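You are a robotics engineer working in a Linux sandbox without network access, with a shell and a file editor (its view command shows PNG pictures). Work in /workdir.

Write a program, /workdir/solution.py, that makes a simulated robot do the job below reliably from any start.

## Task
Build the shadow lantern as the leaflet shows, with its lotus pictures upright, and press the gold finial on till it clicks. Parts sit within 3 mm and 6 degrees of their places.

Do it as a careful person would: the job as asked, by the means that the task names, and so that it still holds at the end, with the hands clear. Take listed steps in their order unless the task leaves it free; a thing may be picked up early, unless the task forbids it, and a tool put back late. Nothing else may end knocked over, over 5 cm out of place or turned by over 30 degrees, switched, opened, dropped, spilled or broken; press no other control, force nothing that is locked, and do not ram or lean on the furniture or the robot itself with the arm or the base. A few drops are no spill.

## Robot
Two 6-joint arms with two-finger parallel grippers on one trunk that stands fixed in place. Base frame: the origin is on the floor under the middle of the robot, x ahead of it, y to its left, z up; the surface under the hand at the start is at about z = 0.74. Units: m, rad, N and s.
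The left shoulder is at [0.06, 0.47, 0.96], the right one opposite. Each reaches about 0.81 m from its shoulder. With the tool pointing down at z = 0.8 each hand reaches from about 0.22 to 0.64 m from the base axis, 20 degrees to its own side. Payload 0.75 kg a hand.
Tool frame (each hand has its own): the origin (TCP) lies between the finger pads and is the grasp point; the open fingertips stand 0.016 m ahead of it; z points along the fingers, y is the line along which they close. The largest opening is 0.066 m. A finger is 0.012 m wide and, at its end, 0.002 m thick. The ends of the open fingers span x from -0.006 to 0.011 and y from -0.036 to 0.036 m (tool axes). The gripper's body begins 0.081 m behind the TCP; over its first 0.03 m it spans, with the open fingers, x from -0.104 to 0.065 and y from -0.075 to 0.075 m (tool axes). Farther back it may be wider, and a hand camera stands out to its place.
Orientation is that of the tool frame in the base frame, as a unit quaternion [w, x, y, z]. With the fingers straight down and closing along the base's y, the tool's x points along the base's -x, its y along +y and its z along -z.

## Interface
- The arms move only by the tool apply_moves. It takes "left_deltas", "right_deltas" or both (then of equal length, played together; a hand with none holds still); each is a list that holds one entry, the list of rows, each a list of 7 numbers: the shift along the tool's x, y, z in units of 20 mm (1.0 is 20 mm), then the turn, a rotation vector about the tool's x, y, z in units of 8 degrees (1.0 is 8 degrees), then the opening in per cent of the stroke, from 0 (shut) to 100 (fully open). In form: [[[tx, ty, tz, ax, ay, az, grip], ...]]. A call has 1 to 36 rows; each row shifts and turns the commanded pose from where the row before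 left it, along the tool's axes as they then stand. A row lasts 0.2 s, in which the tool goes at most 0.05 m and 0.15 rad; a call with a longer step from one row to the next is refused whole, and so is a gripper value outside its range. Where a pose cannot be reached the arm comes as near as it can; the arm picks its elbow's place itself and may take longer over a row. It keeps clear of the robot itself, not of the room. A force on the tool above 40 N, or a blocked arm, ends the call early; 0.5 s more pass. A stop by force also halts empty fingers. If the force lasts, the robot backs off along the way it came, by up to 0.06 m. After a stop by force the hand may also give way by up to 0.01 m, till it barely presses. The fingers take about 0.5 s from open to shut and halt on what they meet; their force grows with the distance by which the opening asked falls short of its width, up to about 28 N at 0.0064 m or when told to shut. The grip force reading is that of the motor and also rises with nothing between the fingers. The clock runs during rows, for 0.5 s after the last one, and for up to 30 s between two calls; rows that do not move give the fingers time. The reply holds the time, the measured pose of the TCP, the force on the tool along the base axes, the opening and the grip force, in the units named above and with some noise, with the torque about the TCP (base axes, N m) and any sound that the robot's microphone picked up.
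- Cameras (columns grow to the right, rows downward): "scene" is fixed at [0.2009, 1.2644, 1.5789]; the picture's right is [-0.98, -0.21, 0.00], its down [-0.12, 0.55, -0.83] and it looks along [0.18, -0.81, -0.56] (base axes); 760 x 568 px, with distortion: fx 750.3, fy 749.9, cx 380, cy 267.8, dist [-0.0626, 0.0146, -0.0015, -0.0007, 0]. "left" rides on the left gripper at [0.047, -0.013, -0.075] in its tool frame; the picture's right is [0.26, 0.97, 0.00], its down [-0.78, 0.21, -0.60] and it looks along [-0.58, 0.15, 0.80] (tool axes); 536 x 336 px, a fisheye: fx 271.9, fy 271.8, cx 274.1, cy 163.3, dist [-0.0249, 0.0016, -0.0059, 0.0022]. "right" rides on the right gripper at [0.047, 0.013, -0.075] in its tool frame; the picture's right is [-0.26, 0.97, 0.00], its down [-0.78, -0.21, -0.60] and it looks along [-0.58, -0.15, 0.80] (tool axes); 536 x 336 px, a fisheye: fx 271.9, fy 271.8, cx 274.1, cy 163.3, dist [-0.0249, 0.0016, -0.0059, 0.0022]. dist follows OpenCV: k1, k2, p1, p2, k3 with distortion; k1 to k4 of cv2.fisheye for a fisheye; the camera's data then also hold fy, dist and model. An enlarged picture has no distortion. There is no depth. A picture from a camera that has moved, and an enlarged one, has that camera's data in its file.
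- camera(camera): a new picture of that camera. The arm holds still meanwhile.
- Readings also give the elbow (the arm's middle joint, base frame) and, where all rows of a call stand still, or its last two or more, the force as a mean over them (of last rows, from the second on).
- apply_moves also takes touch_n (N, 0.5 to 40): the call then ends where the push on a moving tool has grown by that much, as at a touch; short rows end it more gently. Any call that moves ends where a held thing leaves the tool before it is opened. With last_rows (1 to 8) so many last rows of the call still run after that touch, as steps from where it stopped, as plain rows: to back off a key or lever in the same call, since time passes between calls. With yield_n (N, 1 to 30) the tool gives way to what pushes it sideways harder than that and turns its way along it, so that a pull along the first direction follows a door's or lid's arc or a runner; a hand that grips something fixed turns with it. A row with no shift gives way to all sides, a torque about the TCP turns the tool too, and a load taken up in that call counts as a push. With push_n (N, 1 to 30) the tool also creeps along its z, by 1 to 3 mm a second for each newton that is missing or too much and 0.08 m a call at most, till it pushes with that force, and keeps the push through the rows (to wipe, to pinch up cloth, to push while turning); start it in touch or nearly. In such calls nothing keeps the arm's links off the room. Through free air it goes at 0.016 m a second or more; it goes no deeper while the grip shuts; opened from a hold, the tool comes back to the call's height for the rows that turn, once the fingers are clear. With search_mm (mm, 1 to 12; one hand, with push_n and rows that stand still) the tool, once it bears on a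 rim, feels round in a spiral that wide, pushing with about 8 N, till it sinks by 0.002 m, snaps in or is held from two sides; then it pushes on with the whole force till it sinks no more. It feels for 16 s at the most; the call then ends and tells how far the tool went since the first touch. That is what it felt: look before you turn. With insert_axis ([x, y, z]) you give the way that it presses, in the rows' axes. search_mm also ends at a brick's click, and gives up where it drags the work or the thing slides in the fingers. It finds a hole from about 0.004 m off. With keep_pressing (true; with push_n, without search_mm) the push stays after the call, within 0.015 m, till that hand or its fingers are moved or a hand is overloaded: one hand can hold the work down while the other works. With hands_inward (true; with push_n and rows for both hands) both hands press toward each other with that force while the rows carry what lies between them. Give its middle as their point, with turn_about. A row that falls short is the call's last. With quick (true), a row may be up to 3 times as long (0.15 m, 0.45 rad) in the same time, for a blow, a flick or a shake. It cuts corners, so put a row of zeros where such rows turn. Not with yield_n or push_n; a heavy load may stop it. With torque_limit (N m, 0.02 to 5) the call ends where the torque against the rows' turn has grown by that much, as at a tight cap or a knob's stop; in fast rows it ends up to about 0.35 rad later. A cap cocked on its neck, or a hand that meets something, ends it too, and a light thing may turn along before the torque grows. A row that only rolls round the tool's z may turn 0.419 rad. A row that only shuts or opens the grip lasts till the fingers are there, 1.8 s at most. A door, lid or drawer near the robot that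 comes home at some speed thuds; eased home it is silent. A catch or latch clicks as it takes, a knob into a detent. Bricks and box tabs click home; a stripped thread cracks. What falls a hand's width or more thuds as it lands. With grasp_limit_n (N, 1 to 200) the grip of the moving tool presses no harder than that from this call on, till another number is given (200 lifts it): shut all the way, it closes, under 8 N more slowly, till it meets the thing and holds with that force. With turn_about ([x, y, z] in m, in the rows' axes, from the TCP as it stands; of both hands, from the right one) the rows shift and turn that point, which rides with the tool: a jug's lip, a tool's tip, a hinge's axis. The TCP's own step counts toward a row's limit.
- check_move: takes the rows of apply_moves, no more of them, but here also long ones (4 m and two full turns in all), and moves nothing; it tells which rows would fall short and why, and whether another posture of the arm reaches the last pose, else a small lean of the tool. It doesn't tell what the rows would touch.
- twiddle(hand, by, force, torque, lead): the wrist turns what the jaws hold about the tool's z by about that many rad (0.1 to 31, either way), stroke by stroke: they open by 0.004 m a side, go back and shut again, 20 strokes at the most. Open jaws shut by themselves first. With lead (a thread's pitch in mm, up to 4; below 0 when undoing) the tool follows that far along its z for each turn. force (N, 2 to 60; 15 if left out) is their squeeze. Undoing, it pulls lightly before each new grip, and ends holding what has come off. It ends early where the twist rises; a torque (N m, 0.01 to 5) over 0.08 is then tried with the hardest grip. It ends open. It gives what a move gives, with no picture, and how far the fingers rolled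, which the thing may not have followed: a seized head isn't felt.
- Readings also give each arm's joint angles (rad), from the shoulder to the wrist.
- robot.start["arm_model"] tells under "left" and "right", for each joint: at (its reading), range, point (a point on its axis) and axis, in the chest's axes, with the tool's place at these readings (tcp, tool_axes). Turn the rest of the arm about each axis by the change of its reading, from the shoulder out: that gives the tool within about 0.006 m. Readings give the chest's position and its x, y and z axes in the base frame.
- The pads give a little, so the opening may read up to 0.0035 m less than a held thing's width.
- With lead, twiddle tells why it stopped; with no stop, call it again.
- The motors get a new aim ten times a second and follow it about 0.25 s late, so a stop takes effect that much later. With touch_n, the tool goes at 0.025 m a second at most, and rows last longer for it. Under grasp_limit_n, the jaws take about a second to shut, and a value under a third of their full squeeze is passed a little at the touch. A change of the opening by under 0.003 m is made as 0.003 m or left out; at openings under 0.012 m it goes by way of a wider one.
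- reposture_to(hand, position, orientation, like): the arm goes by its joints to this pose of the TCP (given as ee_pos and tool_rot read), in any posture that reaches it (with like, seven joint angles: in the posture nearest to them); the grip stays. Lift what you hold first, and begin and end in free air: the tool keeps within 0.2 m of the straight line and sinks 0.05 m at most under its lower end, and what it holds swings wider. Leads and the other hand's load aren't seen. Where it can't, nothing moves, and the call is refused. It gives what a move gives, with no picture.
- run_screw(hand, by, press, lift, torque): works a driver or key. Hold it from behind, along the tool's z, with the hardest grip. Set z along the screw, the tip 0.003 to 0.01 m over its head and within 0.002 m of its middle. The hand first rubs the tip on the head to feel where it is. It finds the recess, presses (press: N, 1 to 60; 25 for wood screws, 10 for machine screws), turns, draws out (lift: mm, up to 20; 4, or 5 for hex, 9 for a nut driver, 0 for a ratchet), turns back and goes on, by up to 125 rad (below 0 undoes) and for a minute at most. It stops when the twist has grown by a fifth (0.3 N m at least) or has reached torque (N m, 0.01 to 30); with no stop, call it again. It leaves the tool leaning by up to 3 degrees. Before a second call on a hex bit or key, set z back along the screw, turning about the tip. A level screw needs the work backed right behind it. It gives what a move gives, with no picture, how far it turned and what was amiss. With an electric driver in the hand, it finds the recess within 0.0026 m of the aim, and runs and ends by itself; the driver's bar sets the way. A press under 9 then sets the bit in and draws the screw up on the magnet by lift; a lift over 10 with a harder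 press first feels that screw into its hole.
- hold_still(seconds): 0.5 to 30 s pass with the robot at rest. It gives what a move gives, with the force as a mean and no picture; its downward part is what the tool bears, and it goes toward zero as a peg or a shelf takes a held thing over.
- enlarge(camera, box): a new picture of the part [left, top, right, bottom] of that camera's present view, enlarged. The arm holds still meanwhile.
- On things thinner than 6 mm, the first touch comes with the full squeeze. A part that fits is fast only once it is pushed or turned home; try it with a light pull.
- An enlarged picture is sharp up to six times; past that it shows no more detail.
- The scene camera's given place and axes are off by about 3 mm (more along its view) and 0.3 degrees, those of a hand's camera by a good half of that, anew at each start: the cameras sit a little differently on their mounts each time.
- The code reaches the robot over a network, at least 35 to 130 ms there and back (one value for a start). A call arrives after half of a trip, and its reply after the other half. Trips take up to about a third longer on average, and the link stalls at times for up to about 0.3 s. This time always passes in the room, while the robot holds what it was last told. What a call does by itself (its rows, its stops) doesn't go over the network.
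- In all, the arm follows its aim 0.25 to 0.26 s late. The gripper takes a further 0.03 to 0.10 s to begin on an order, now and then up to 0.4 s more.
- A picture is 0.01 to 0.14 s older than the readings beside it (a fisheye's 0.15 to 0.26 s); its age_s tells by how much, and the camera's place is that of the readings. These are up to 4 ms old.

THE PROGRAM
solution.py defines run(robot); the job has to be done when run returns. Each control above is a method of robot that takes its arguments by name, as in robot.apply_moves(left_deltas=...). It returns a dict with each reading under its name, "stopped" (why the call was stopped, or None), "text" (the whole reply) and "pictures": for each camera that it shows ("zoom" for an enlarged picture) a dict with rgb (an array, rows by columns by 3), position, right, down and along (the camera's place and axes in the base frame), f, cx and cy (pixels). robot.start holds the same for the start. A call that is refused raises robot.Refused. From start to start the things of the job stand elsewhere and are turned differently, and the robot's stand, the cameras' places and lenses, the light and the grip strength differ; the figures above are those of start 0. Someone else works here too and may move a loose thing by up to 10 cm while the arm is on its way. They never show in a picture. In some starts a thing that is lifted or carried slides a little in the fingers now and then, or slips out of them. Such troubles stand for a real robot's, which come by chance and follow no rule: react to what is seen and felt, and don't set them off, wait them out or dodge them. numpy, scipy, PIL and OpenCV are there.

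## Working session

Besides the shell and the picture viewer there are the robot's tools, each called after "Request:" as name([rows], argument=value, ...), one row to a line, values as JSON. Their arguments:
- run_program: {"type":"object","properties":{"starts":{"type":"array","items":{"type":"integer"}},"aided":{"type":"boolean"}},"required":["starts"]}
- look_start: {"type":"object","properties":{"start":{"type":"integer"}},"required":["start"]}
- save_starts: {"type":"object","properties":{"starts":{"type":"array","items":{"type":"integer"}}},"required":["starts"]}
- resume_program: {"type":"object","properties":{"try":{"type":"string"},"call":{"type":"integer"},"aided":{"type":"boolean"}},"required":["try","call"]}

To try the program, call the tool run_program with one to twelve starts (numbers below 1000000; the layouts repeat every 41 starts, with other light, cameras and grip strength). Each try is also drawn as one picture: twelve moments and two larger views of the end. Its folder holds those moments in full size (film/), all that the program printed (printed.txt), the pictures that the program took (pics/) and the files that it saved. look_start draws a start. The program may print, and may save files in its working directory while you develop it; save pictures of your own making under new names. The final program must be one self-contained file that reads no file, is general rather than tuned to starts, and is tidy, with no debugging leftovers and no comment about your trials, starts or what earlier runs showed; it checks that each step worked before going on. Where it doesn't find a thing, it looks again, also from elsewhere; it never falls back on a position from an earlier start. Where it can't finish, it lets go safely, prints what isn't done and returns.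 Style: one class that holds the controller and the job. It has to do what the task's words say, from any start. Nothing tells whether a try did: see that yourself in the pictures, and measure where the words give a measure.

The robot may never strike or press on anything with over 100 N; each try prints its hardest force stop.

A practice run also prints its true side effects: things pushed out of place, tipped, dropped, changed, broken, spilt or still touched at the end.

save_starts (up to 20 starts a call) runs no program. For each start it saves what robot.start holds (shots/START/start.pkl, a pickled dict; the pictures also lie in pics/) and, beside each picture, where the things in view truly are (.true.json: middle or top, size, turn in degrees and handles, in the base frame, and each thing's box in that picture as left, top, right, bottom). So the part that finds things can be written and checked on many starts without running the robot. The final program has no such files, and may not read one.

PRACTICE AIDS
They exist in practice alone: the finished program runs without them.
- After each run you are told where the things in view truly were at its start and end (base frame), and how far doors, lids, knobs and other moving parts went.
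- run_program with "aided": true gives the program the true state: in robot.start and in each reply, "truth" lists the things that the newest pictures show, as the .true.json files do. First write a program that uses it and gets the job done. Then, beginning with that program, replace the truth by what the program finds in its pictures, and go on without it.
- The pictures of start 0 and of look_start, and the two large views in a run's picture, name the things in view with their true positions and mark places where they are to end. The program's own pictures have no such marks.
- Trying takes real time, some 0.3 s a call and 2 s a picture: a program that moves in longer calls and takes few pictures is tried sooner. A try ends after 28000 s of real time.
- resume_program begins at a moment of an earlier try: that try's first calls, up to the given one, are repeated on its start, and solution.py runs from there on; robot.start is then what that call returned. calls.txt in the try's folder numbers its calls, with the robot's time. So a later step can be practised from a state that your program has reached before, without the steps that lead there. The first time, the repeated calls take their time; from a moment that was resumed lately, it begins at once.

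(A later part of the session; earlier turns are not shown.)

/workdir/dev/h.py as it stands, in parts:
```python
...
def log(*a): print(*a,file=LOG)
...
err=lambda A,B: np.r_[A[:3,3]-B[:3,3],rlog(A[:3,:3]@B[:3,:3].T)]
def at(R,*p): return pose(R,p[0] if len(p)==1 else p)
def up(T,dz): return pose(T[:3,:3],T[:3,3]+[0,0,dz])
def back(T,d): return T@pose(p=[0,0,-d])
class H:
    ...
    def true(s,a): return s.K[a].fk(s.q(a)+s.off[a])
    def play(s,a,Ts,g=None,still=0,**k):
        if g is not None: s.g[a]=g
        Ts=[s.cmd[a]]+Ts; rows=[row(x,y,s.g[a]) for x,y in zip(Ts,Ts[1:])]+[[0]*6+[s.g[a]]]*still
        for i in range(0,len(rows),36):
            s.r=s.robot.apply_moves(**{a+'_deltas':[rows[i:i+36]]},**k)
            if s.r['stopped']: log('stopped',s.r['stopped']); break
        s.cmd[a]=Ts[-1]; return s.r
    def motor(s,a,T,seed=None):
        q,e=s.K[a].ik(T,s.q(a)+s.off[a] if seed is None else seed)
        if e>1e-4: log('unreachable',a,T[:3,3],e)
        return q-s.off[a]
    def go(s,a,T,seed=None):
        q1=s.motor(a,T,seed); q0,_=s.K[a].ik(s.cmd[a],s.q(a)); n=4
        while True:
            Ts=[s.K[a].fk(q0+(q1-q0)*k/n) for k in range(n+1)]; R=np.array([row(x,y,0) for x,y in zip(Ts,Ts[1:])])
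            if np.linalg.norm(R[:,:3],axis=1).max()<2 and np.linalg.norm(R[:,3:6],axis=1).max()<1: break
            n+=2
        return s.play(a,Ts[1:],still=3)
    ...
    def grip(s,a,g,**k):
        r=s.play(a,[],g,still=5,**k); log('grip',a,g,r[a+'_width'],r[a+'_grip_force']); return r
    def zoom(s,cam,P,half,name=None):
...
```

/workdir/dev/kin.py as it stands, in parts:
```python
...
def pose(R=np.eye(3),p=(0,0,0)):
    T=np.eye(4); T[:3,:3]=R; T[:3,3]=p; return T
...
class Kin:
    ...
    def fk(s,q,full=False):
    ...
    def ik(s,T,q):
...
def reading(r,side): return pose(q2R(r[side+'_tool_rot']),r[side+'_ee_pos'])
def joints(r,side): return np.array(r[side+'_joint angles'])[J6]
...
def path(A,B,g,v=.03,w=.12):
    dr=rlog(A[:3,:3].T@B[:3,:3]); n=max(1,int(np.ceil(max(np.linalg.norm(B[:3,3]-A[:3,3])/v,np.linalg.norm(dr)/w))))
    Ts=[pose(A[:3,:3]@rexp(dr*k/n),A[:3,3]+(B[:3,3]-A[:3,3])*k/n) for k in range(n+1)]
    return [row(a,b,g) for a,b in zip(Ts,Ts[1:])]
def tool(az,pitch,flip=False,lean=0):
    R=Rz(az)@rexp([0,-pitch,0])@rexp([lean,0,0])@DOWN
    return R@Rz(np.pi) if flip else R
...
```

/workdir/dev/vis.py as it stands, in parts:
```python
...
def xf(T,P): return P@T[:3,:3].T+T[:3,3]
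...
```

```bash
cd /workdir; cat > tmp/g.py <<'E'
import sys,glob; sys.path.insert(0,'dev')
from kin import *
import pickle
np.set_printoptions(precision=1,suppress=True,linewidth=250)
st=pickle.load(open('shots/0/start.pkl','rb')); K=Kin(st,'left')
L,q0=pickle.load(open('runs/006_start0/log.pkl','rb'))
print(np.degrees(q0))
Q=np.array([K.ik(reading(r,'left'),q0)[0]-q0 for t,T,r in L[1:]])*1e3
for j in range(6):
    print('J',j); print(np.array([t[1] for t,_,_ in L[1+48*j:1+48*j+48]])*1e3)
    for k in range(6):
        x=Q[48*j:48*j+48,k]
        if k==j or np.ptp(x)>2.5: print('  ',k,x.round().astype(int))
L=pickle.load(open('runs/009_start0/log.pkl','rb')); q0=K.ik(L[0][1],K.q0)[0]; print(np.degrees(q0))
for t,T,r in L[:50]: print(t,(K.ik(reading(r,'left'),q0)[0]-q0)*1e3,(joints(r,'left')-q0)*1e3,r.get('left_mean force'))
E
python3 tmp/g.py
```

```text
[44.2 30.7 66.5  0.  82.8 44.1]
J 0
[  3.   6.   9.  12.  15.  18.  21.  24.  27.  30.  33.  36.  33.  30.  27.  24.  21.  18.  15.  12.   9.   6.   3.   0.  -3.  -6.  -9. -12. -15. -18. -21. -24. -27. -30. -33. -36. -33. -30. -27. -24. -21. -18. -15. -12.  -9.  -6.  -3.   0.]
   0 [  0   0   3   7  11  14  18  18  23  27  29  34  34  34  34  34  26  26  25  23  17  14  14  10   4   3   1  -2  -5  -6 -12 -15 -16 -19 -22 -24 -25 -25 -25 -25 -24 -19 -18 -14 -12 -10  -7  -5]
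   1 [ 2  2  0  0  1 -1  1  1  1  1  0  1  2  0  0  0  2  0  2  1  1  1  1  1  3  2  2  1  1  1  1  2  3  2  2  2  2  2  2  2  2  1  1  0  2  1  1  0]
   2 [-4 -4  0  1  0  3  1  1  1  2  4  1 -1  2  1  2 -1  3 -1  2  0  1  1  1 -2  0  1  2  1  2  2  0  0  1  1  1  1  1  8  8  8 11 10 10  7  9  9 10]
   3 [-3 -3 -3 -3 -4 -4 -6 -4 -6 -7 -9 -9 -9 -8 -9 -7 -4 -6 -7 -9 -6 -6 -9 -9 -4 -6 -6 -6 -6 -9 -6 -3 -6 -6 -6 -9 -9 -9 -7 -7 -5 -6 -6 -6 -6 -4 -4 -4]
   4 [10 11 -3 -3 -5 -6 -5  0  1  2 -1  4  1  6  1 -1  3  1  1 -5  1  1  1  1  3  1  0  0  1  0  0  0  0  0  0  0 -1 -1 -9 -9  2 -3 -3 -2 -1 -3 -3 -4]
   5 [-1  1  2  1  2  1  5  5  4  4  4  7  7  7  7  6  9  6  6  8  6  5  5  3  6  6  5  4  5  5  5  5  5  6  5  5  7  7  6  6  6  6  5  8  7  5  6  4]
J 1
[  3.   6.   9.  12.  15.  18.  21.  24.  27.  30.  33.  36.  33.  30.  27.  24.  21.  18.  15.  12.   9.   6.   3.   0.  -3.  -6.  -9. -12. -15. -18. -21. -24. -27. -30. -33. -36. -33. -30. -27. -24. -21. -18. -15. -12.  -9.  -6.  -3.   0.]
   0 [-4 -2 -2 -2 -2 -1 -1  0  0  0  0  0  0  0  0  1  0  1  1  1  0  0  1  1  1  2  1  1  1  1  2  1  1  2  1  1  2  2  2  1  2  2  2  2  3  2  2  3]
   1 [  0   0   0  -1   0   4   6  13  16  16  22  23  22  22  24  23  24  23  24  23  24  23  22  21   8   8   7   6   0   2  -5 -10 -10 -12 -17 -18 -19 -21 -19 -20 -21 -21 -20 -20 -18 -15 -15 -11]
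   2 [10 11 11 11 11 10  8  9 10 11  7  8 10  9  7  9  7  8  7  7  5  5  4  3  5  5  6  6  8  5  6  5  4  6  6  6  6  8  8  9  9  9  8  8 10  6  8 10]
   3 [-6 -9 -7 -7 -7 -7 -6 -6 -5 -5 -5 -5 -5 -5 -5 -5 -5 -5 -6 -6 -6 -6 -5 -5 -4 -6 -6 -4 -3 -4 -9 -7 -7 -7 -7 -6 -7 -7 -7 -6 -7 -7 -6 -6 -6 -6 -6 -7]
   4 [-5 -5 -4 -4 -7 -7 -6 -4 -2 -3  0 -4 -5 -2  2 -5  1 -1 -2  1  5  6  7 10 -4 -2  1  3 -3  6  2 -2 -1 -1  1  3  3 -3 -4 -3 -4 -7 -2 -2 -3  3 -5 -3]
   5 [ 5  5  5  5  5  6  6  7  6  6  7  7  7  7  5  5  7  5  6  8  5  5  5  5  5  6  8  7  7  8  9  8  8  8  8  8  9  9  9  8  9  9  9  9  7  9  9 10]
J 2
[  3.   6.   9.  12.  15.  18.  21.  24.  27.  30.  33.  36.  33.  30.  27.  24.  21.  18.  15.  12.   9.   6.   3.   0.  -3.  -6.  -9. -12. -15. -18. -21. -24. -27. -30. -33. -36. -33. -30. -27. -24. -21. -18. -15. -12.  -9.  -6.  -3.   0.]
   1 [-10  -6  -6  -6  -6  -7  -5  -6  -6  -6  -5  -7  -7  -5  -6  -6  -6  -4  -6  -5  -5  -4  -3  -4  -4  -3  -4  -4  -4  -2  -4  -6  -4  -3  -3  -2  -2  -4  -4  -4  -3  -2  -3  -2  -4  -3  -3  -4]
   2 [ 10   8   8  14  17  29  30  32  32  34  34  40  40  38  38  38  38  30  31  26  23  19  12  11  10   3   2   2  -1 -12 -12 -10 -15 -21 -20 -27 -28 -24 -21 -13 -14 -15 -14 -13  -7  -5   3   4]
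   3 [-7 -9 -9 -9 -7 -7 -6 -6 -6 -6 -6 -6 -6 -6 -6 -6 -6 -6 -6 -7 -7 -6 -6 -6 -6 -3 -3 -7 -7 -7 -7 -7 -7 -6 -4 -4 -4 -5 -4 -3 -3 -4 -4 -4 -3 -3 -4 -4]
   4 [-3  1  1 -6 -4 -9 -8 -9 -3 -5 -1 -5 -5  2 -4 -4 -4  0 -2  0  0  2  5  5  5  4  2 -2  1  7  7  0  4  1 -1  8  8 -1 -5 -8 -8  2  2 -4 -1 -3 -7 -2]
   5 [10  8  8  9  7  7  7  8  8  7  6  6  6  8  8  8  8  8  8  8  8  8  8  8  8  7  7  8  8  8  8  8  8 11  8 10 10 11 10 10 10 10 10 11 10 10  8  9]
J 3
[  3.   6.   9.  12.  15.  18.  21.  24.  27.  30.  33.  36.  33.  30.  27.  24.  21.  18.  15.  12.   9.   6.   3.   0.  -3.  -6.  -9. -12. -15. -18. -21. -24. -27. -30. -33. -36. -33. -30. -27. -24. -21. -18. -15. -12.  -9.  -6.  -3.   0.]
   1 [-4 -3 -3 -3 -3 -1 -1 -3 -1 -1 -2 -2 -2 -2 -2 -2 -3 -1 -3 -1 -1 -1 -1  0  0 -3 -3 -3 -1  0  0  0  0  0 -1 -1 -1 -1 -1 -3 -3 -2 -1 -1  0 -1 -1 -2]
   2 [ 5  4  3  3  3  1  2  3  4  4  6  6  6  6  6  6  8  5 10  6  4  4  5  4  4  8  9  8  5  5  3  5  5  5  6  5  5  6  5  8  8  7  6  5  3  4  4  7]
   3 [ -4  -3   3   3   3   7   9  10  17  21  26  27  27  27  24  24  20  16  11   9   6   6   3  -1  -4  -6 -11 -14 -17 -17 -21 -33 -33 -31 -34 -36 -36 -37 -36 -31 -31 -26 -24 -19 -20 -13 -13  -9]
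   4 [-2 -1  0  0  0 -1  0 -2 -3  2 -1 -2 -2 -3 -3 -3 -5 -2 -6 -2 -1  0 -1  1  1 -3 -3 -3  1  1  3  0  0 -2 -2  0  0 -2  0 -3 -3 -3 -1  1  3  1  1 -2]
   5 [ 9 10  9  9  9  9  9  9 10  9  9  8  8  8  8  8  7 10  8  8  9  9  9 10  9  8 10 10  8  8  9  9  9  8  9  8  8  9  8  9  9 10  9  8  9 10 10  9]
J 4
[  3.   6.   9.  12.  15.  18.  21.  24.  27.  30.  33.  36.  33.  30.  27.  24.  21.  18.  15.  12.   9.   6.   3.   0.  -3.  -6.  -9. -12. -15. -18. -21. -24. -27. -30. -33. -36. -33. -30. -27. -24. -21. -18. -15. -12.  -9.  -6.  -3.   0.]
   1 [-2 -2 -2 -2 -1 -2  0 -2  0 -1 -2 -2 -2 -1 -1 -1 -3 -2 -2 -2 -2 -1 -3 -3 -1 -1 -1 -1 -1 -1 -1  0 -2 -2 -2 -1 -1 -1 -2 -2 -1 -2 -1 -1 -1 -1 -1 -1]
   2 [ 8  7  7  7  5  6  4  6  4  7  8  8  8  6  6  7 10  8  7  7  3  1  4  5  4  4  5  5  5  5  5  2  7  6  6  6  5  6  7  9  8  9 11  9 10 10 10  9]
   3 [-9 -7 -7 -7 -9 -9 -7 -6 -4 -3 -4 -3 -7 -6 -6 -6 -6 -6 -6 -6 -7 -6 -6 -6 -7 -7 -7 -6 -6 -4 -4 -7 -7 -6 -6 -5 -5 -5 -4 -6 -6 -6 -6 -3 -6 -6 -7 -7]
   4 [ -3   8   8   8  16  15  17  18  20  23  24  30  32  31  31  25  18  19  20  18  17  11   1   1  -7  -7  -8 -12 -13 -16 -16 -18 -26 -29 -29 -36 -38 -39 -38 -27 -24 -24 -27 -17 -15 -12  -7  -7]
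   5 [ 9  9  9  9 10 10  9  9  9 10 11 11 10  9  9 11  9  9  9  9  9  9  9  9 10 10 10  9  9  8  8  9 10  9  9  9  9  9 11  9  9  9  9 10  9  9 10 10]
J 5
[  3.   6.   9.  12.  15.  18.  21.  24.  27.  30.  33.  36.  33.  30.  27.  24.  21.  18.  15.  12.   9.   6.   3.   0.  -3.  -6.  -9. -12. -15. -18. -21. -24. -27. -30. -33. -36. -33. -30. -27. -24. -21. -18. -15. -12.  -9.  -6.  -3.   0.]
   1 [-1 -1 -2 -2 -2 -1 -2 -2 -2 -3 -3 -2 -1 -1 -2 -1 -1 -2 -3 -2 -3 -3 -3 -2 -1 -1 -3 -1 -1 -1 -3 -3 -2 -2 -2 -1 -1 -1 -1 -2 -2 -3 -3 -2 -4 -3 -1 -2]
   2 [10 10 12 12 12  9 11 11 11 11 11 10  9  8  9  9  9 10 11 10 12 12 11  9  7  7 10  7  7  7  8  8  7  7  7  6  6  7  7  8  9 10 10  8 10 10  7  8]
   3 [ -7  -7  -9  -9  -9  -4  -6  -6  -6  -6  -6  -6  -7  -7  -7  -9  -9  -3  -6  -7  -6  -6  -6  -9  -7  -7  -4  -6  -6  -6  -9  -9  -9  -9  -9  -9  -9  -9  -9  -4  -7 -10 -10  -6  -7  -7  -9  -4]
   4 [-7 -7 -7 -7 -7 -4  0  0  0 -3 -3 -2 -3 -5 -6 -5 -5 -5 -3 -4 -6 -6 -5 -7 -5 -5  1  0  0  0  2  3  3  4 -2 -2 -3 -3 -3 -5 -5 -6 -6 -3 -5 -5 -3 -5]
   5 [ 10  10  15  15  15  17  21  23  25  27  27  41  42  42  39  39  39  25  25  24  21  21  21  13  12  10   3   4   4   2  -6  -8 -10 -10 -20 -20 -20 -20 -20 -20 -20 -15 -15 -12 -10 -10   4   3]
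[ 45.6  16.3 103.3  -9.9  20.7  13.4]
repost [-4.4  7.7  0.2  0.4  9.2  6.3] [-4.   8.2 -0.   2.5 10.4  2.5] None
deg [ -1.8  18.8   7.7   7.6   5.9 -10. ] [-1.  19.2  9.   5.5  3.4 -7.5] [0.82, -0.18, -0.8]
('ramp', 2, 1) [ -1.8  18.6   7.6   7.7   6.2 -10.1] [-1.  19.2  9.   5.5  3.4 -7.5] [0.78, -0.36, -0.38]
('ramp', 2, 2) [-0.9 17.9 10.  -0.4  1.5 -2.1] [-1.  17.2  9.   4.5  3.4 -7.5] [0.87, -0.13, 0.13]
('ramp', 2, 3) [-0.9 17.8  9.9 -0.3  1.8 -2.2] [-1.  17.2  9.   4.5  3.4 -7.5] [0.85, -0.16, 0.08]
('ramp', 2, 4) [-1.6 17.7  9.9  2.7 -1.6 -5.9] [-1.  17.2 10.   0.5 -0.6 -4.5] [2.07, -1.53, 0.43]
('ramp', 2, 5) [-1.4 17.7 10.3  2.3 -1.9 -5.3] [-1.  17.2 10.   0.5 -0.6 -4.5] [1.88, -1.13, 0.31]
('ramp', 2, 6) [-1.4 17.3 10.9  2.1 -2.1 -5.2] [-1.  17.2 10.   0.5 -0.6 -4.5] [1.8, -1.17, 0.12]
('ramp', 2, 5) [-0.8 17.9  9.2  0.   1.7 -3.1] [-1.  17.2 10.   0.5 -0.6 -4.5] [1.9, -1.34, 0.04]
('ramp', 2, 4) [-0.8 17.6 10.  -0.2  1.1 -2.9] [-1.  17.2 12.   0.5 -0.6 -4.5] [1.74, -1.08, 0.37]
('ramp', 2, 3) [-0.6 17.6 10.4 -0.7  0.8 -2.3] [-1.  17.2 12.   0.5 -0.6 -4.5] [1.61, -1.02, 0.05]
('ramp', 2, 2) [-0.8 17.4 10.7 -0.5  0.6 -2.6] [-1.  17.2 12.   0.5 -0.6 -2.5] [0.7, 0.09, -0.36]
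('ramp', 2, 1) [-0.2 17.6  9.9 -3.2  2.   2.7] [-1.  17.2 12.   0.5 -0.6 -2.5] [-0.67, 0.39, -0.63]
('ramp', 2, 0) [-0.5 17.4 10.5 -1.   1.6 -1.3] [-1.  17.2 12.   0.5  1.4 -2.5] [-0.68, 1.09, -0.85]
('ramp', 2, -1) [-0.2 18.   8.1  1.3  7.   1.3] [-1.  17.2 10.   4.5  3.4 -2.5] [-1.93, 1.8, -1.0]
('ramp', 2, -2) [-0.6 17.1 10.2  3.1  2.5 -0.8] [-1.  17.2 10.   5.5  3.4 -2.5] [-0.9, 0.57, -0.67]
('ramp', 2, -3) [-0.6 17.2  9.3  3.5  3.3 -1.2] [-1.  17.2 10.   5.5  3.4 -2.5] [-0.96, 0.28, -0.78]
('ramp', 2, -4) [-0.6 17.4  8.6  3.7  3.8 -1.5] [-1.  17.2  9.   5.5  3.4 -2.5] [-1.01, 0.45, -1.09]
('ramp', 2, -5) [-1.1 17.5  6.8  7.9  7.6 -5. ] [-1.  17.2  9.   5.5  5.4 -2.5] [-2.09, 2.12, -0.88]
('ramp', 2, -6) [-0.9 16.9  7.9  5.6  7.1 -1. ] [-1.  17.2  7.   5.5  8.4 -2.5] [-1.88, 1.63, -0.96]
('ramp', 2, -5) [-0.9 16.8  6.9  6.1  8.2 -1.5] [-1.  17.2  7.   5.5  8.4 -2.5] [-1.42, 0.92, -0.74]
('ramp', 2, -4) [-0.  16.6  6.5 -0.6  8.5  2.8] [-1.  17.2  7.   4.5  8.4 -2.5] [-0.26, 0.75, -0.42]
('ramp', 2, -3) [-0.  16.8  5.8 -0.4  9.   2.6] [-1.  17.2  7.   4.5  8.4 -4.5] [-0.23, 0.61, 0.09]
('ramp', 2, -2) [-0.9 16.7  6.2  5.6  6.8 -3.8] [-1.  17.2  7.   4.5  6.4 -4.5] [0.22, -0.2, 0.12]
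('ramp', 2, -1) [-1.5 16.5  6.6  6.5  6.6 -4.9] [-1.  17.2  7.   4.5  6.4 -4.5] [0.41, -0.5, 0.0]
('ramp', 2, 0) [-0.7 16.5  6.5  2.3  5.1 -0.7] [-1.  17.2  7.   4.5  5.4 -4.5] [0.41, -0.37, 0.35]
('ramp', 4, 1) [-0.7 16.7  6.6  2.2  4.9 -0.6] [-1.  17.2  7.   4.5  5.4 -4.5] [0.8, -1.08, 0.43]
('ramp', 4, 2) [-0.9 16.5  6.9  2.5  4.7 -0.9] [-1.  17.2  7.   4.5  5.4 -4.5] [0.65, -1.25, 0.1]
('ramp', 4, 3) [-0.7 16.5  7.4  2.   4.3 -0.3] [-1.  17.2  7.   4.5  5.4 -4.5] [0.55, -1.23, 0.26]
('ramp', 4, 4) [-1.7 16.5  7.1  7.4  4.6 -9.7] [-1.  17.2  7.   2.5  3.4 -4.5] [1.85, -1.64, 0.39]
('ramp', 4, 5) [-1.7 16.3  7.8  7.2  4.1 -9.5] [-1.  15.2  9.   2.5  3.4 -4.5] [1.89, -1.27, 0.67]
('ramp', 4, 6) [-1.5 16.3  8.3  6.7  3.7 -8.9] [-1.  15.2  9.   2.5  3.4 -4.5] [1.86, -1.18, 0.2]
('ramp', 4, 5) [-1.  16.   8.7  3.9  3.5 -4.1] [-1.  15.2  9.   2.5  3.4 -4.5] [0.45, -1.3, 0.36]
('ramp', 4, 4) [-1.2 16.   9.2  4.   3.  -4.3] [-1.  15.2  9.   2.5  3.4 -4.5] [1.02, -0.94, 0.15]
('ramp', 4, 3) [-1.2 16.   9.2  4.   3.  -4.3] [-1.  15.2  9.   2.5  3.4 -4.5] [-0.16, 0.25, 0.22]
('ramp', 4, 2) [-1.  16.   8.7  3.9  3.5 -4.1] [-1.  15.2  9.   2.5  3.4 -4.5] [-0.05, 0.36, 0.15]
('ramp', 4, 1) [-1.  16.   8.7  3.9  3.5 -4.1] [-1.  15.2  9.   2.5  3.4 -4.5] [-0.04, 0.3, 0.38]
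('ramp', 4, 0) [-1.  16.   8.7  3.9  3.5 -4.1] [-1.  15.2  9.   2.5  3.4 -4.5] [-0.32, 0.33, 0.24]
('ramp', 4, -1) [-1.1 16.3  8.   4.2  4.  -4.4] [-1.  15.2  9.   2.5  3.4 -4.5] [-0.16, 0.33, 0.03]
('ramp', 4, -2) [-1.1 16.3  8.   4.2  4.  -4.4] [-1.  15.2  9.   2.5  3.4 -4.5] [-0.51, 0.38, 0.25]
('ramp', 4, -3) [-0.8 15.8  9.9  0.3  0.4 -1.3] [-1.  15.2  9.   2.5  3.4 -4.5] [-0.24, 0.34, 0.07]
('ramp', 4, -4) [-0.6 15.8  9.5  0.2  0.8 -1.1] [-1.  15.2  9.   2.5  3.4 -2.5] [-0.13, 0.36, -0.02]
('ramp', 4, -5) [-0.8 16.   9.2  0.5  0.9 -1.6] [-1.  15.2  9.   2.5  3.4 -2.5] [-0.28, 0.5, -0.1]
('ramp', 4, -6) [-0.6 16.   8.8  0.4  1.3 -1.3] [-1.  15.2  9.   2.5  3.4 -2.5] [-0.19, 0.52, 0.09]
('ramp', 4, -5) [-0.6 16.   8.8  0.4  1.3 -1.3] [-1.  15.2  9.   2.5  3.4 -2.5] [-0.41, 0.56, 0.15]
('ramp', 4, -4) [-0.6 16.   8.8  0.4  1.3 -1.3] [-1.  15.2  9.   2.5  3.4 -2.5] [0.35, -0.86, 0.27]
('ramp', 4, -3) [-0.6 16.2  8.9  0.3  1.  -1.2] [-1.  15.2  9.   2.5  3.4 -4.5] [0.28, -0.49, 0.43]
('ramp', 4, -2) [-0.8 16.   9.2  0.5  0.9 -1.6] [-1.  15.2  9.   2.5  3.4 -4.5] [0.28, -0.77, -0.2]
('ramp', 4, -1) [-0.6 15.8  9.5  0.2  0.8 -1.1] [-1.  15.2  9.   2.5  3.4 -4.5] [0.22, -0.73, -0.07]
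('ramp', 4, 0) [-0.6 15.8  9.5  0.2  0.8 -1.1] [-1.  15.2  9.   2.5  3.4 -4.5] [0.48, -0.71, 0.14]
```

```bash
cd /workdir; cat > solution.py <<'E'
import sys; sys.path.insert(0,'/workdir/dev')
from h import *
def run(robot):
    s=H(robot,'/workdir/runs/010_start25/state.pkl'); a='left'; K=s.K[a]; rng=np.random.default_rng(1); L=[]
    DB=np.array([6,14,9,4,4,9])*1e-3
    for az,pitch,P in((-.16,.87,[.33,.18,.97]),(-1.4,.9,[.45,.03,.97]),(-.3,1.1,[.5,.06,1.0]),(-.7,0.1,[.36,.12,.97]),(-.2,.6,[.42,.2,1.05])):
      for mode in('slow','fast','slow','fast'):
        T=pose(tool(az,pitch),P+rng.normal(0,.004,3)); q1,e=K.ik(T,K.q0); foot=xf(inv(T),T[:3,3]-[0,0,.08])
        _,J,_,_=K.fk(q1,True); dn=np.linalg.solve(J,[0,0,-1,0,0,0])
        sg=np.where(np.abs(dn)>.05,np.sign(dn),1)
        A=dn*.015+sg*DB*2.5
        s.go(a,up(T,.04),q1); lag=sg*DB*.7-[0,.008,.004,0,0,0]; out=[]
        for it in range(4):
            n=6 if mode=='slow' else 3
            s.play(a,[K.fk(q1+lag-A*f) for f in [.5,1,1]+list(np.linspace(1,0,n+1)[1:])],still=1)
            q=s.q(a); e=xf(K.fk(q),foot)-xf(T,foot); out.append(e*1e3); L.append((mode,q1,lag.copy(),q))
            if it<3: lag+=(q1-q)*(1 if it==0 else .7)
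        for k in(1,2,3):
            s.play(a,[K.fk(K.ik(up(T,-.005*k),q1)[0]+lag)]); e=xf(K.fk(s.q(a)),foot)-xf(T,foot); out.append(e*1e3)
        log(mode,np.degrees(q1).round(),dn.round(1),'lag',lag*1e3); log('    ',*[o.round(1) for o in out])
    pickle.dump(L,open('L.pkl','wb'))
E
```

```text
(no output)
```

Request:
resume_program(try="010_start25", call=33, aided=true)

```text
start 25: the program ran to its end; ended at 350 s after 160 calls; force stops 0; side effects: none; picture: runs/016_start25/film.png
truly, at the start (base frame, m): lantern base middle [0.372, 0.121, 0.799], turned -99.0 degrees; lantern post middle [0.452, 0.519, 0.827], turned -94.0 degrees; lantern post middle [0.447, 0.459, 0.827], turned -94.0 degrees; lantern post middle [0.443, 0.399, 0.827], turned -94.0 degrees; lantern post middle [0.439, 0.339, 0.827], turned -94.0 degrees; lantern roof middle [0.282, 0.516, 0.776], turned 28.0 degrees; lotus panel middle [0.385, -0.082, 0.809], turned -97.0 degrees; lotus panel middle [0.369, -0.213, 0.809], turned -97.0 degrees; lotus panel middle [0.454, -0.09, 0.809], turned -97.0 degrees; lotus panel middle [0.439, -0.221, 0.809], turned -97.0 degrees; battery tea light middle [0.43, -0.007, 0.764], turned -176.0 degrees; battery tea light middle [0.333, -0.023, 0.773], turned -130.0 degrees; shadow drum middle [0.642, -0.177, 0.768], turned 35.0 degrees; lantern finial middle [0.528, 0.503, 0.751], turned 74.0 degrees; lantern panel board middle [0.334, -0.143, 0.753], turned -97.0 degrees; shadow lantern leaflet middle [0.648, 0.123, 0.873], turned -95.0 degrees
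truly, at the end (base frame, m): lantern base middle [0.372, 0.121, 0.799], turned -99.0 degrees; lantern post middle [0.452, 0.519, 0.827], turned -94.0 degrees; lantern post middle [0.447, 0.459, 0.827], turned -94.0 degrees; lantern post middle [0.443, 0.399, 0.827], turned -94.0 degrees; lantern post middle [0.439, 0.339, 0.827], turned -94.0 degrees; lantern roof middle [0.282, 0.516, 0.776], turned 28.0 degrees; lotus panel middle [0.385, -0.082, 0.809], turned -97.0 degrees; lotus panel middle [0.369, -0.213, 0.809], turned -97.0 degrees; lotus panel middle [0.454, -0.09, 0.809], turned -97.0 degrees; lotus panel middle [0.439, -0.221, 0.809], turned -97.0 degrees; battery tea light middle [0.43, -0.007, 0.764], turned -176.0 degrees; battery tea light middle [0.333, -0.023, 0.773], turned -130.0 degrees; shadow drum middle [0.642, -0.177, 0.768], turned 35.0 degrees; lantern finial middle [0.528, 0.503, 0.751], turned 74.0 degrees; cake box leaflet middle [0.28, -0.701, 0.873], turned 0.0 degrees; shadow lantern leaflet middle [0.648, 0.123, 0.873], turned -95.0 degrees
```

```bash
cd /workdir; cat runs/016*/log.txt
```

```text
slow [ 65.  -4. 127. -64.  45.  99.] [ 0.   2.   1.7 -3.3 -1.6  4.7] lag [  4.39   9.94   0.05  11.47  -2.8  -11.9 ]
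     [ 1.3 -1.3  4.5] [ 0.8 -0.4 -0.4] [-0.1  1.1 -0.5] [ 0.6 -0.5  0.1] [ 0.1 -0.4 -4.6] [-0.1 -0.3 -9.1] [  0.1  -0.9 -14. ]
fast [ 66.  -5. 128. -64.  46. 100.] [ 0.   2.   1.7 -3.2 -1.6  4.6] lag [ 1.59  5.4   7.89  8.55 -9.06 -3.27]
     [ 1.6 -1.3  4. ] [-0.4 -1.2 -0.3] [1.2 0.2 1.1] [0.5 0.5 0.3] [-0.1  0.8 -4.7] [  0.   -0.4 -10.4] [ -0.1   0.8 -14.5]
slow [ 66.  -4. 127. -64.  45. 100.] [ 0.   2.   1.7 -3.3 -1.6  4.6] lag [ 3.73  7.63  1.5  12.15 -5.34 -7.86]
     [ 1.6 -1.8  4.7] [ 0.4  1.  -0.3] [ 0.3  0.7 -1.3] [ 0.2 -0.8  1.2] [-0.4 -0.2 -4.5] [-0.  -0.9 -9.5] [ -0.   -1.  -14.1]
fast [ 66.  -4. 127. -64.  45.  99.] [ 0.   2.   1.7 -3.3 -1.6  4.6] lag [  2.58   9.8    0.91  11.42  -4.51 -10.7 ]
     [ 1.4 -0.6  4.5] [ 1.6 -0.9  0.1] [-1.2 -0.  -0.7] [-0.1 -0.2  1. ] [-0.5 -0.3 -4.6] [-0.6 -0.3 -9.3] [ -0.2  -1.  -15.1]
slow [ 38.  25.  87.  56.  39. -78.] [-0.   1.3  1.5  2.8 -1.6 -3.6] lag [ 5.44  5.28  5.26  4.98 -3.03  1.69]
     [3.1 0.2 3.1] [-0.6  0.2  0.4] [-1.  -0.2 -0.7] [0.7 0.1 1.2] [ 0.4 -0.5 -3. ] [-0.1 -0.3 -7.8] [ -0.2  -0.3 -13.7]
fast [ 38.  26.  86.  55.  40. -77.] [-0.   1.2  1.5  2.7 -1.6 -3.5] lag [ 5.77  4.92  6.19  6.47 -3.38 -1.59]
     [3.7 1.1 3.6] [-0.6 -1.1  0.7] [-1.6  0.  -1.5] [ 1.2 -0.9 -0.1] [ 1.2 -1.1 -4.3] [ 0.2 -1.  -9. ] [  0.8  -1.2 -14.2]
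slow [ 39.  25.  87.  55.  39. -77.] [-0.   1.3  1.5  2.8 -1.6 -3.6] lag [ 5.23  5.66  7.8   3.73 -2.73 -1.14]
     [ 3.3 -0.2  3.7] [-1.1 -0.1  1.5] [-0.1 -0.6 -0.5] [-0.8 -0.6  0.5] [-0.6 -0.7 -4.9] [-0.3 -1.2 -9.6] [  0.4  -1.6 -14.7]
fast [ 38.  25.  87.  55.  40. -77.] [-0.   1.2  1.6  2.7 -1.6 -3.6] lag [ 4.25  5.53  8.49  7.5  -2.5  -3.06]
     [ 3.3 -0.   2.5] [-0.9 -0.4  1. ] [-0.5 -0.4  1.4] [ 0.9 -0.4 -0.7] [ 0.1 -0.5 -4.6] [ 0.6 -1.  -9.2] [  0.8  -1.5 -14.2]
slow [ 55.  23.  91. -77.  34.  93.] [ 0.   1.4  1.4 -4.1 -0.6  4.9] lag [ 4.09  7.61  3.8  10.53 -2.9  -9.17]
     [ 1.2 -2.7  4.6] [ 1.5  0.6 -0.6] [-1.2  1.4  1.7] [-0.8  0.2  0.3] [-0.4 -0.1 -4.7] [ -0.5  -1.1 -10.1] [ -0.6  -0.6 -15.3]
fast [ 53.  23.  91. -77.  32.  92.] [ 0.   1.3  1.5 -4.3 -0.6  5.1] lag [ 4.69  4.75  8.2   5.73 -1.86 -1.49]
     [ 1.9 -2.   5.3] [ 0.1 -0.4 -0.1] [-0.1  0.7 -0.4] [ 1.2  0.6 -0.4] [ 1.5  0.2 -4.8] [ 0.3  0.1 -9.7] [ -0.1  -0.  -13.5]
slow [ 52.  25.  88. -76.  32.  91.] [ 0.   1.3  1.4 -4.3 -0.7  5. ] lag [ 4.63  3.18  9.88  4.31 -4.41 -3.7 ]
     [ 2.1 -3.   4.4] [-0.4  0.7  0.5] [ 0.6  1.2 -0.1] [0.8 0.4 0.4] [ 0.3  0.4 -5.4] [ 0.3  0.6 -9.9] [  0.3  -0.5 -14.4]
fast [ 52.  24.  89. -76.  32.  91.] [ 0.   1.3  1.5 -4.4 -0.7  5.2] lag [ 7.07  6.34  3.34  7.96 -0.69 -2.13]
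     [ 2.4 -0.6  4.7] [0.2 0.3 0. ] [-0.5  0.9 -0.8] [ 0.2 -0.6  0.4] [ 0.6 -0.9 -3.8] [ 0.7 -1.  -8.1] [  0.8  -1.1 -13.4]
slow [51. 18. 83. -1. 74. 11.] [ 0.   0.7  2.4 -0.  -3.1  0.1] lag [ 5.33  3.48 11.66  6.06 -1.48  5.76]
     [ 3.2 -1.5  4.2] [-0.1  0.   0.2] [ 0.4 -0.5 -0.9] [-1.  -0.2  0.1] [-1.1  0.1 -5. ] [-1.1  0.1 -9.3] [ -0.9  -0.3 -14.1]
fast [50. 18. 83. -1. 73. 10.] [ 0.   0.7  2.4 -0.  -3.   0.1] lag [3.73 3.36 7.95 8.59 1.8  0.78]
     [ 3.9 -1.2  3.6] [-1.8 -0.3 -0.7] [ 0.7 -0.4 -0.8] [-0.7  0.7  0.6] [-0.4 -0.4 -3.8] [-0.6  0.1 -9.6] [ -0.9   0.  -14.3]
slow [50. 18. 83. -1. 73. 10.] [ 0.   0.7  2.4 -0.  -3.1  0.1] lag [2.96 6.01 5.4  7.52 3.69 1.72]
     [ 2.2 -1.1  3.8] [ 0.5 -0.5 -1.2] [-0.1 -0.8  0.2] [-0.3  0.  -0.3] [-0.3 -0.8 -5. ] [-0.5 -0.4 -9.8] [  0.1  -1.3 -14.3]
fast [50. 18. 84. -1. 73. 10.] [ 0.   0.7  2.4 -0.  -3.1  0.1] lag [3.82 6.35 5.29 7.48 2.89 4.28]
     [ 2.6 -0.8  2.9] [ 0.  -1.1 -1.4] [0.1 0.1 1.7] [-0.9  0.  -0.8] [-0.8 -0.7 -5.2] [ -1.3  -0.5 -10.1] [ -0.9  -0.8 -14.8]
slow [ 44.  -1. 100. -22.  54.  41.] [ 0.   0.5  2.8 -0.9 -3.   1.5] lag [ 6.15 12.9  -4.36 -2.59  9.2   2.01]
     [ 0.5 -2.3  3.2] [0.3 0.7 0.4] [-0.   1.8 -0.2] [ 0.2 -1.2  0.2] [-0.7 -0.5 -4.6] [-0.8 -0.8 -8.8] [ -0.5  -1.6 -14.5]
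fast [ 45.  -2. 101. -23.  53.  43.] [ 0.   0.5  2.8 -1.  -3.   1.6] lag [ 2.74 13.2  -3.31  1.99  5.04 -2.9 ]
     [ 1.3 -1.4  3.5] [-0.7  0.8  0.5] [-0.8  0.3 -0.1] [ 0.5 -1.  -0.8] [ 0.5 -1.  -5.7] [ -0.   -0.8 -11. ] [  0.3  -1.3 -15. ]
slow [ 45.   0.  98. -22.  55.  42.] [ 0.   0.5  2.8 -0.9 -3.   1.5] lag [ 3.99 10.99  2.53 -0.96  0.02 -1.52]
     [ 0.7 -0.1  4.3] [ 0.3 -0.1 -0.5] [-0.6 -0.8  0.9] [-0.1 -1.  -1.4] [ 0.2 -1.1 -5.5] [ -0.3  -0.3 -10.5] [ -0.2  -0.  -16.1]
fast [ 45.  -0.  99. -23.  54.  43.] [ 0.   0.5  2.8 -0.9 -3.   1.6] lag [ 2.18 13.08 -2.38  2.85  4.56 -3.53]
     [ 0.5 -0.7  3.6] [-0.5 -0.   1.5] [ 0.2 -0.1 -0.5] [ 0.2 -0.6  0.9] [-0.1 -0.1 -3.9] [-0.4  0.1 -9.2] [ -0.2  -0.3 -14.3]
```

```bash
cd /workdir
cat >> dev/h.py <<'E'
DB=np.array([6,14,9,4,4,9])*1e-3
def settle(s,a,T,d=(0,0,-1),point=(0,0,0),tol=.0008,n=5,reach=.015):
    K=s.K[a]; q1=s.motor(a,T); _,J,_,_=K.fk(q1,True); d=np.array(d,float); dn=np.linalg.solve(J,np.r_[d,0,0,0]); point=np.array(point,float)
    sg=np.where(np.abs(dn)>.05,np.sign(dn),1); A=dn*reach+sg*DB*2.; lag=sg*DB*.5-[0,0,.001,0,0,0]
    if np.abs(s.q(a)-q1).max()>.12: s.go(a,K.fk(q1+s.off[a]+lag-A))
    for it in range(n):
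        s.play(a,[K.fk(q1+lag-A*f) for f in [.5,1,1,.75,.5,.25,0]],still=1)
        e=xf(s.true(a),point)-xf(T,point); lat=e-d*(e@d); log('  settle',e*1e3)
        if np.linalg.norm(lat)<tol and abs(e@d)<.002: break
        if it<n-1: lag+=(q1-s.q(a))/(1+.6*it)
    s.lag=lag; s.at=T
def advance(s,a,d,v=.005,**k):
    d=np.array(d,float); n=int(np.ceil(np.linalg.norm(d)/v)); Ts=[pose(s.at[:3,:3],s.at[:3,3]+d*i/n) for i in range(1,n+1)]
    r=s.play(a,[s.K[a].fk(s.motor(a,T)+s.lag) for T in Ts],**k); s.at=Ts[-1]; log('  advance',err(s.true(a),s.at)*1e3,r[a+'_contact_force']); return r
def take(s,a,G,op,app=.04,lim=200,name=None):
    s.g[a]=op; s.go(a,up(back(G,app+.02),.1),s.K[a].q0); settle(s,a,back(G,app),G[:3,2],tol=.0012); advance(s,a,G[:3,2]*app,.01)
    if name: s.play(a,[],still=2); s.zoom(a,G[:3,3],.05,name)
    s.grip(a,0,grasp_limit_n=lim)
E
cat > solution.py <<'E'
import sys; sys.path.insert(0,'/workdir/dev')
from h import *
def run(robot):
    s=H(robot,'/workdir/runs/010_start25/state.pkl'); a='left'; s.g[a]=0
    T=pose(tool(-1.57,0),[.475,.105,.772]); s.go(a,up(T,.2),s.K[a].q0); s.go(a,up(T,.05)); settle(s,a,up(T,.02)); advance(s,a,[0,0,-.02])
    for i in range(12): advance(s,a,[-.01,0.0015,0])
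    advance(s,a,[.03,0,0]); advance(s,a,[0,0,.2],.03); s.zoom('scene',[.35,.1,.77],.15,'end')
E
```

```text
(no output)
```

Request:
resume_program(try="010_start25", call=33, aided=true)

```text
start 25: the program ran to its end; ended at 98 s after 20 calls; force stops 0; side effects: none; picture: runs/017_start25/film.png
truly, at the start (base frame, m): lantern base middle [0.372, 0.121, 0.799], turned -99.0 degrees; lantern post middle [0.452, 0.519, 0.827], turned -94.0 degrees; lantern post middle [0.447, 0.459, 0.827], turned -94.0 degrees; lantern post middle [0.443, 0.399, 0.827], turned -94.0 degrees; lantern post middle [0.439, 0.339, 0.827], turned -94.0 degrees; lantern roof middle [0.282, 0.516, 0.776], turned 28.0 degrees; lotus panel middle [0.385, -0.082, 0.809], turned -97.0 degrees; lotus panel middle [0.369, -0.213, 0.809], turned -97.0 degrees; lotus panel middle [0.454, -0.09, 0.809], turned -97.0 degrees; lotus panel middle [0.439, -0.221, 0.809], turned -97.0 degrees; battery tea light middle [0.43, -0.007, 0.764], turned -176.0 degrees; battery tea light middle [0.333, -0.023, 0.773], turned -130.0 degrees; shadow drum middle [0.642, -0.177, 0.768], turned 35.0 degrees; lantern finial middle [0.528, 0.503, 0.751], turned 74.0 degrees; lantern panel board middle [0.334, -0.143, 0.753], turned -97.0 degrees; shadow lantern leaflet middle [0.648, 0.123, 0.873], turned -95.0 degrees
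truly, at the end (base frame, m): lantern base middle [0.273, 0.126, 0.799], turned -90.0 degrees; lantern post middle [0.452, 0.519, 0.827], turned -94.0 degrees; lantern post middle [0.447, 0.459, 0.827], turned -94.0 degrees; lantern post middle [0.443, 0.399, 0.827], turned -94.0 degrees; lantern post middle [0.439, 0.339, 0.827], turned -94.0 degrees; lantern roof middle [0.282, 0.516, 0.776], turned 28.0 degrees; lotus panel middle [0.385, -0.082, 0.809], turned -97.0 degrees; lotus panel middle [0.369, -0.213, 0.809], turned -97.0 degrees; lotus panel middle [0.454, -0.09, 0.809], turned -97.0 degrees; lotus panel middle [0.439, -0.221, 0.809], turned -97.0 degrees; battery tea light middle [0.43, -0.007, 0.764], turned -176.0 degrees; battery tea light middle [0.333, -0.023, 0.773], turned -130.0 degrees; shadow drum middle [0.642, -0.177, 0.768], turned 35.0 degrees; lantern finial middle [0.528, 0.503, 0.751], turned 74.0 degrees; shadow lantern leaflet middle [0.648, 0.123, 0.873], turned -95.0 degrees; cake box leaflet middle [0.28, -0.701, 0.873], turned 0.0 degrees
```

```bash
cd /workdir; cat runs/017*/log.txt
```

```text
  settle [3.25 0.99 1.1 ]
  settle [-0.35  0.2  -0.69]
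  advance [-1.27 -0.08 -1.59  9.12  4.52  4.17] [-0.6, 1.5, 1.6]
  advance [ -4.16   2.65 -15.77  19.4   19.82   2.82] [7.4, -5.9, -3.1]
  advance [ -0.25   4.46 -13.06  16.48  14.21   8.49] [8.9, -5.5, -1.9]
  advance [  1.77   5.37 -10.36  12.17  10.04   8.51] [8.2, -6.2, -1.1]
  advance [ 2.18  4.38 -9.25 12.15  7.18  8.53] [8.1, -5.3, 0.2]
  advance [ 0.7   4.8  -9.24 12.2   7.14  8.55] [7.0, -4.9, 0.1]
  advance [ 1.01  5.12 -9.43 12.24  7.11  8.56] [7.7, -4.5, -2.3]
  advance [ 2.12  4.53 -9.12 13.67  5.63  8.58] [7.0, -4.4, -1.9]
  advance [ 1.13  4.55 -8.91 13.72  5.59  8.59] [7.3, -4.0, -1.9]
  advance [ 1.54  4.17 -9.2  13.77  5.55  8.6 ] [7.0, -3.0, -0.7]
  advance [ 0.65  4.69 -8.69 13.82  5.51  8.62] [6.1, -4.6, -1.8]
  advance [ 1.17  4.51 -8.98 13.86  5.47  8.63] [6.4, -4.8, -0.6]
  advance [ 1.48  4.32 -8.67 13.91  5.43  8.64] [6.2, -3.9, -1.2]
  advance [-7.85 -0.52 -2.59  9.58  7.04  0.12] [-4.3, 4.7, 1.2]
  advance [ -6.64  -0.58 -17.42  29.65  23.67   2.6 ] [-0.7, -0.5, -2.9]
```

```bash
cd /workdir
cat > tmp/g.py <<'E'
import sys,glob,json; sys.path.insert(0,'dev')
from kin import *
import pickle
np.set_printoptions(precision=3,suppress=True,linewidth=250)
for n in (0,7):
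  st=pickle.load(open(f'shots/{n}/start.pkl','rb'))
  for side in('left','right'):
    K=Kin(st,side); T,J,P,A=K.fk(np.zeros(6),True)
    if n==0: print(np.c_[P,A,K.lim],T)
    else: print(P[[1,2,4]].ravel(),T[:3,3])
TR={}
for n in range(30):
    th={}
    for f in glob.glob(f'shots/{n}/pics/*.true.json'):
        for t in json.load(open(f))['things']: th[(t['name'],tuple(t['centre']))]=t
    if not th: continue
    TR[n]=list(th.values())
    g=lambda nm:[(*t['centre'][:2],t['yaw']) for t in th.values() if t['name']==nm]
    print(n,'base',g('lantern base'),'pan',g('lantern panel board'),'post',g('lantern post board'),'leaf',g('shadow lantern leaflet'),len(g('lotus panel')),len(g('lantern post')))
pickle.dump(TR,open('tmp/truths.pkl','wb'))
E
python3 tmp/g.py
```

```text
[[ 0.06   0.47   0.912  0.     0.    -1.    -3.054  3.054]
 [ 0.06   0.47   0.96   0.     1.     0.    -1.815  1.222]
 [ 0.12   0.47   1.26   0.     1.    -0.     0.035  3.107]
 [ 0.12   0.47   1.46  -0.    -0.    -1.    -3.054  3.054]
 [ 0.12   0.47   1.56   0.     1.    -0.    -1.833  2.199]
 [ 0.12   0.47   1.665 -0.    -0.    -1.    -3.054  3.054]] [[ 1.     0.001 -0.001  0.12 ]
 [-0.001  1.     0.     0.47 ]
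 [ 0.001 -0.     1.     1.76 ]
 [ 0.     0.     0.     1.   ]]
[[ 0.06  -0.47   0.912  0.     0.     1.    -3.054  3.054]
 [ 0.06  -0.47   0.96  -0.     1.     0.    -1.815  1.222]
 [ 0.12  -0.47   1.26  -0.     1.     0.     0.035  3.107]
 [ 0.12  -0.47   1.46  -0.     0.     1.    -3.054  3.054]
 [ 0.12  -0.47   1.56  -0.     1.     0.    -1.833  2.199]
 [ 0.119 -0.47   1.665 -0.    -0.     1.    -3.054  3.054]] [[ 1.    -0.001 -0.001  0.119]
 [ 0.001  1.    -0.    -0.47 ]
 [ 0.001  0.     1.     1.76 ]
 [ 0.     0.     0.     1.   ]]
[0.06 0.47 0.96 0.12 0.47 1.26 0.12 0.47 1.56] [0.12 0.47 1.76]
[ 0.06 -0.47  0.96  0.12 -0.47  1.26  0.12 -0.47  1.56] [ 0.119 -0.47   1.76 ]
0 base [(0.442, 0.119, -97.0)] pan [(0.398, -0.124, -89.0)] post [(0.383, 0.392, -92.0)] leaf [] 4 4
1 base [(0.388, -0.009, -95.0)] pan [(0.327, -0.3, -91.0)] post [(0.342, 0.244, -93.0)] leaf [] 4 4
2 base [(0.447, 0.051, -93.0)] pan [(0.386, -0.183, -89.0)] post [(0.383, 0.364, -97.0)] leaf [] 4 4
3 base [(0.397, 0.012, -63.0)] pan [(0.349, -0.271, -91.0)] post [(0.342, 0.286, -92.0)] leaf [] 4 4
4 base [(0.465, 0.015, -97.0)] pan [(0.393, -0.315, -85.0)] post [(0.384, 0.277, -92.0)] leaf [] 4 4
5 base [(0.385, 0.119, -73.0)] pan [] post [(0.321, 0.411, -90.0)] leaf [(0.655, 0.152, -89.0)] 4 4
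6 base [(0.397, 0.174, -91.0)] pan [(0.4, -0.09, -90.0)] post [(0.386, 0.457, -97.0)] leaf [] 4 4
7 base [(0.462, 0.0, -86.0)] pan [] post [] leaf [] 4 4
8 base [(0.452, 0.006, -102.0)] pan [(0.4, -0.24, -90.0)] post [(0.369, 0.338, -91.0)] leaf [] 4 4
9 base [(0.511, 0.105, -90.0)] pan [(0.45, -0.19, -90.0)] post [(0.439, 0.367, -93.0)] leaf [] 4 4
10 base [(0.461, 0.169, -91.0)] pan [(0.4, -0.09, -90.0)] post [(0.385, 0.459, -88.0)] leaf [] 4 4
11 base [(0.437, -0.001, -93.0)] pan [(0.394, -0.253, -94.0)] post [(0.388, 0.301, -89.0)] leaf [] 4 4
12 base [(0.388, 0.127, -84.0)] pan [(0.344, -0.114, -91.0)] post [(0.35, 0.388, -91.0)] leaf [] 4 4
13 base [(0.493, 0.073, -99.0)] pan [(0.447, -0.176, -86.0)] post [(0.423, 0.35, -87.0)] leaf [] 4 4
14 base [(0.408, 0.057, -88.0)] pan [(0.344, -0.233, -96.0)] post [(0.335, 0.306, -93.0)] leaf [] 4 4
15 base [(0.5, 0.085, -72.0)] pan [(0.434, -0.207, -87.0)] post [(0.444, 0.35, -96.0)] leaf [] 4 4
16 base [(0.551, 0.057, -76.0)] pan [(0.479, -0.212, -88.0)] post [] leaf [] 4 4
17 base [(0.447, -0.043, -67.0)] pan [(0.403, -0.322, -93.0)] post [(0.394, 0.22, -87.0)] leaf [] 4 4
18 base [(0.453, 0.118, -74.0)] pan [(0.427, -0.16, -86.0)] post [(0.443, 0.408, -89.0)] leaf [] 4 4
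19 base [(0.361, 0.024, -96.0)] pan [(0.353, -0.222, -88.0)] post [(0.353, 0.32, -93.0)] leaf [] 4 4
20 base [(0.349, 0.033, -85.0)] pan [(0.339, -0.26, -89.0)] post [(0.332, 0.279, -91.0)] leaf [] 4 4
21 base [(0.4, 0.075, -98.0)] pan [(0.381, -0.178, -89.0)] post [(0.394, 0.347, -89.0)] leaf [] 4 4
22 base [(0.41, 0.146, -77.0)] pan [] post [(0.327, 0.4, -93.0)] leaf [(0.661, 0.129, -81.0)] 4 4
23 base [(0.415, 0.111, -71.0)] pan [(0.384, -0.167, -87.0)] post [(0.386, 0.365, -91.0)] leaf [] 4 4
24 base [(0.479, 0.061, -88.0)] pan [(0.453, -0.279, -91.0)] post [(0.445, 0.329, -87.0)] leaf [] 4 4
25 base [(0.372, 0.121, -99.0)] pan [(0.334, -0.143, -97.0)] post [] leaf [(0.648, 0.123, -95.0)] 4 4
26 base [(0.48, 0.18, -90.0)] pan [(0.434, -0.084, -90.0)] post [(0.44, 0.425, -99.0)] leaf [] 4 4
28 base [(0.475, 0.042, -82.0)] pan [] post [(0.437, 0.295, -97.0)] leaf [] 4 4
29 base [(0.424, -0.016, -89.0)] pan [(0.4, -0.29, -90.0)] post [(0.386, 0.221, -85.0)] leaf [] 4 4
```

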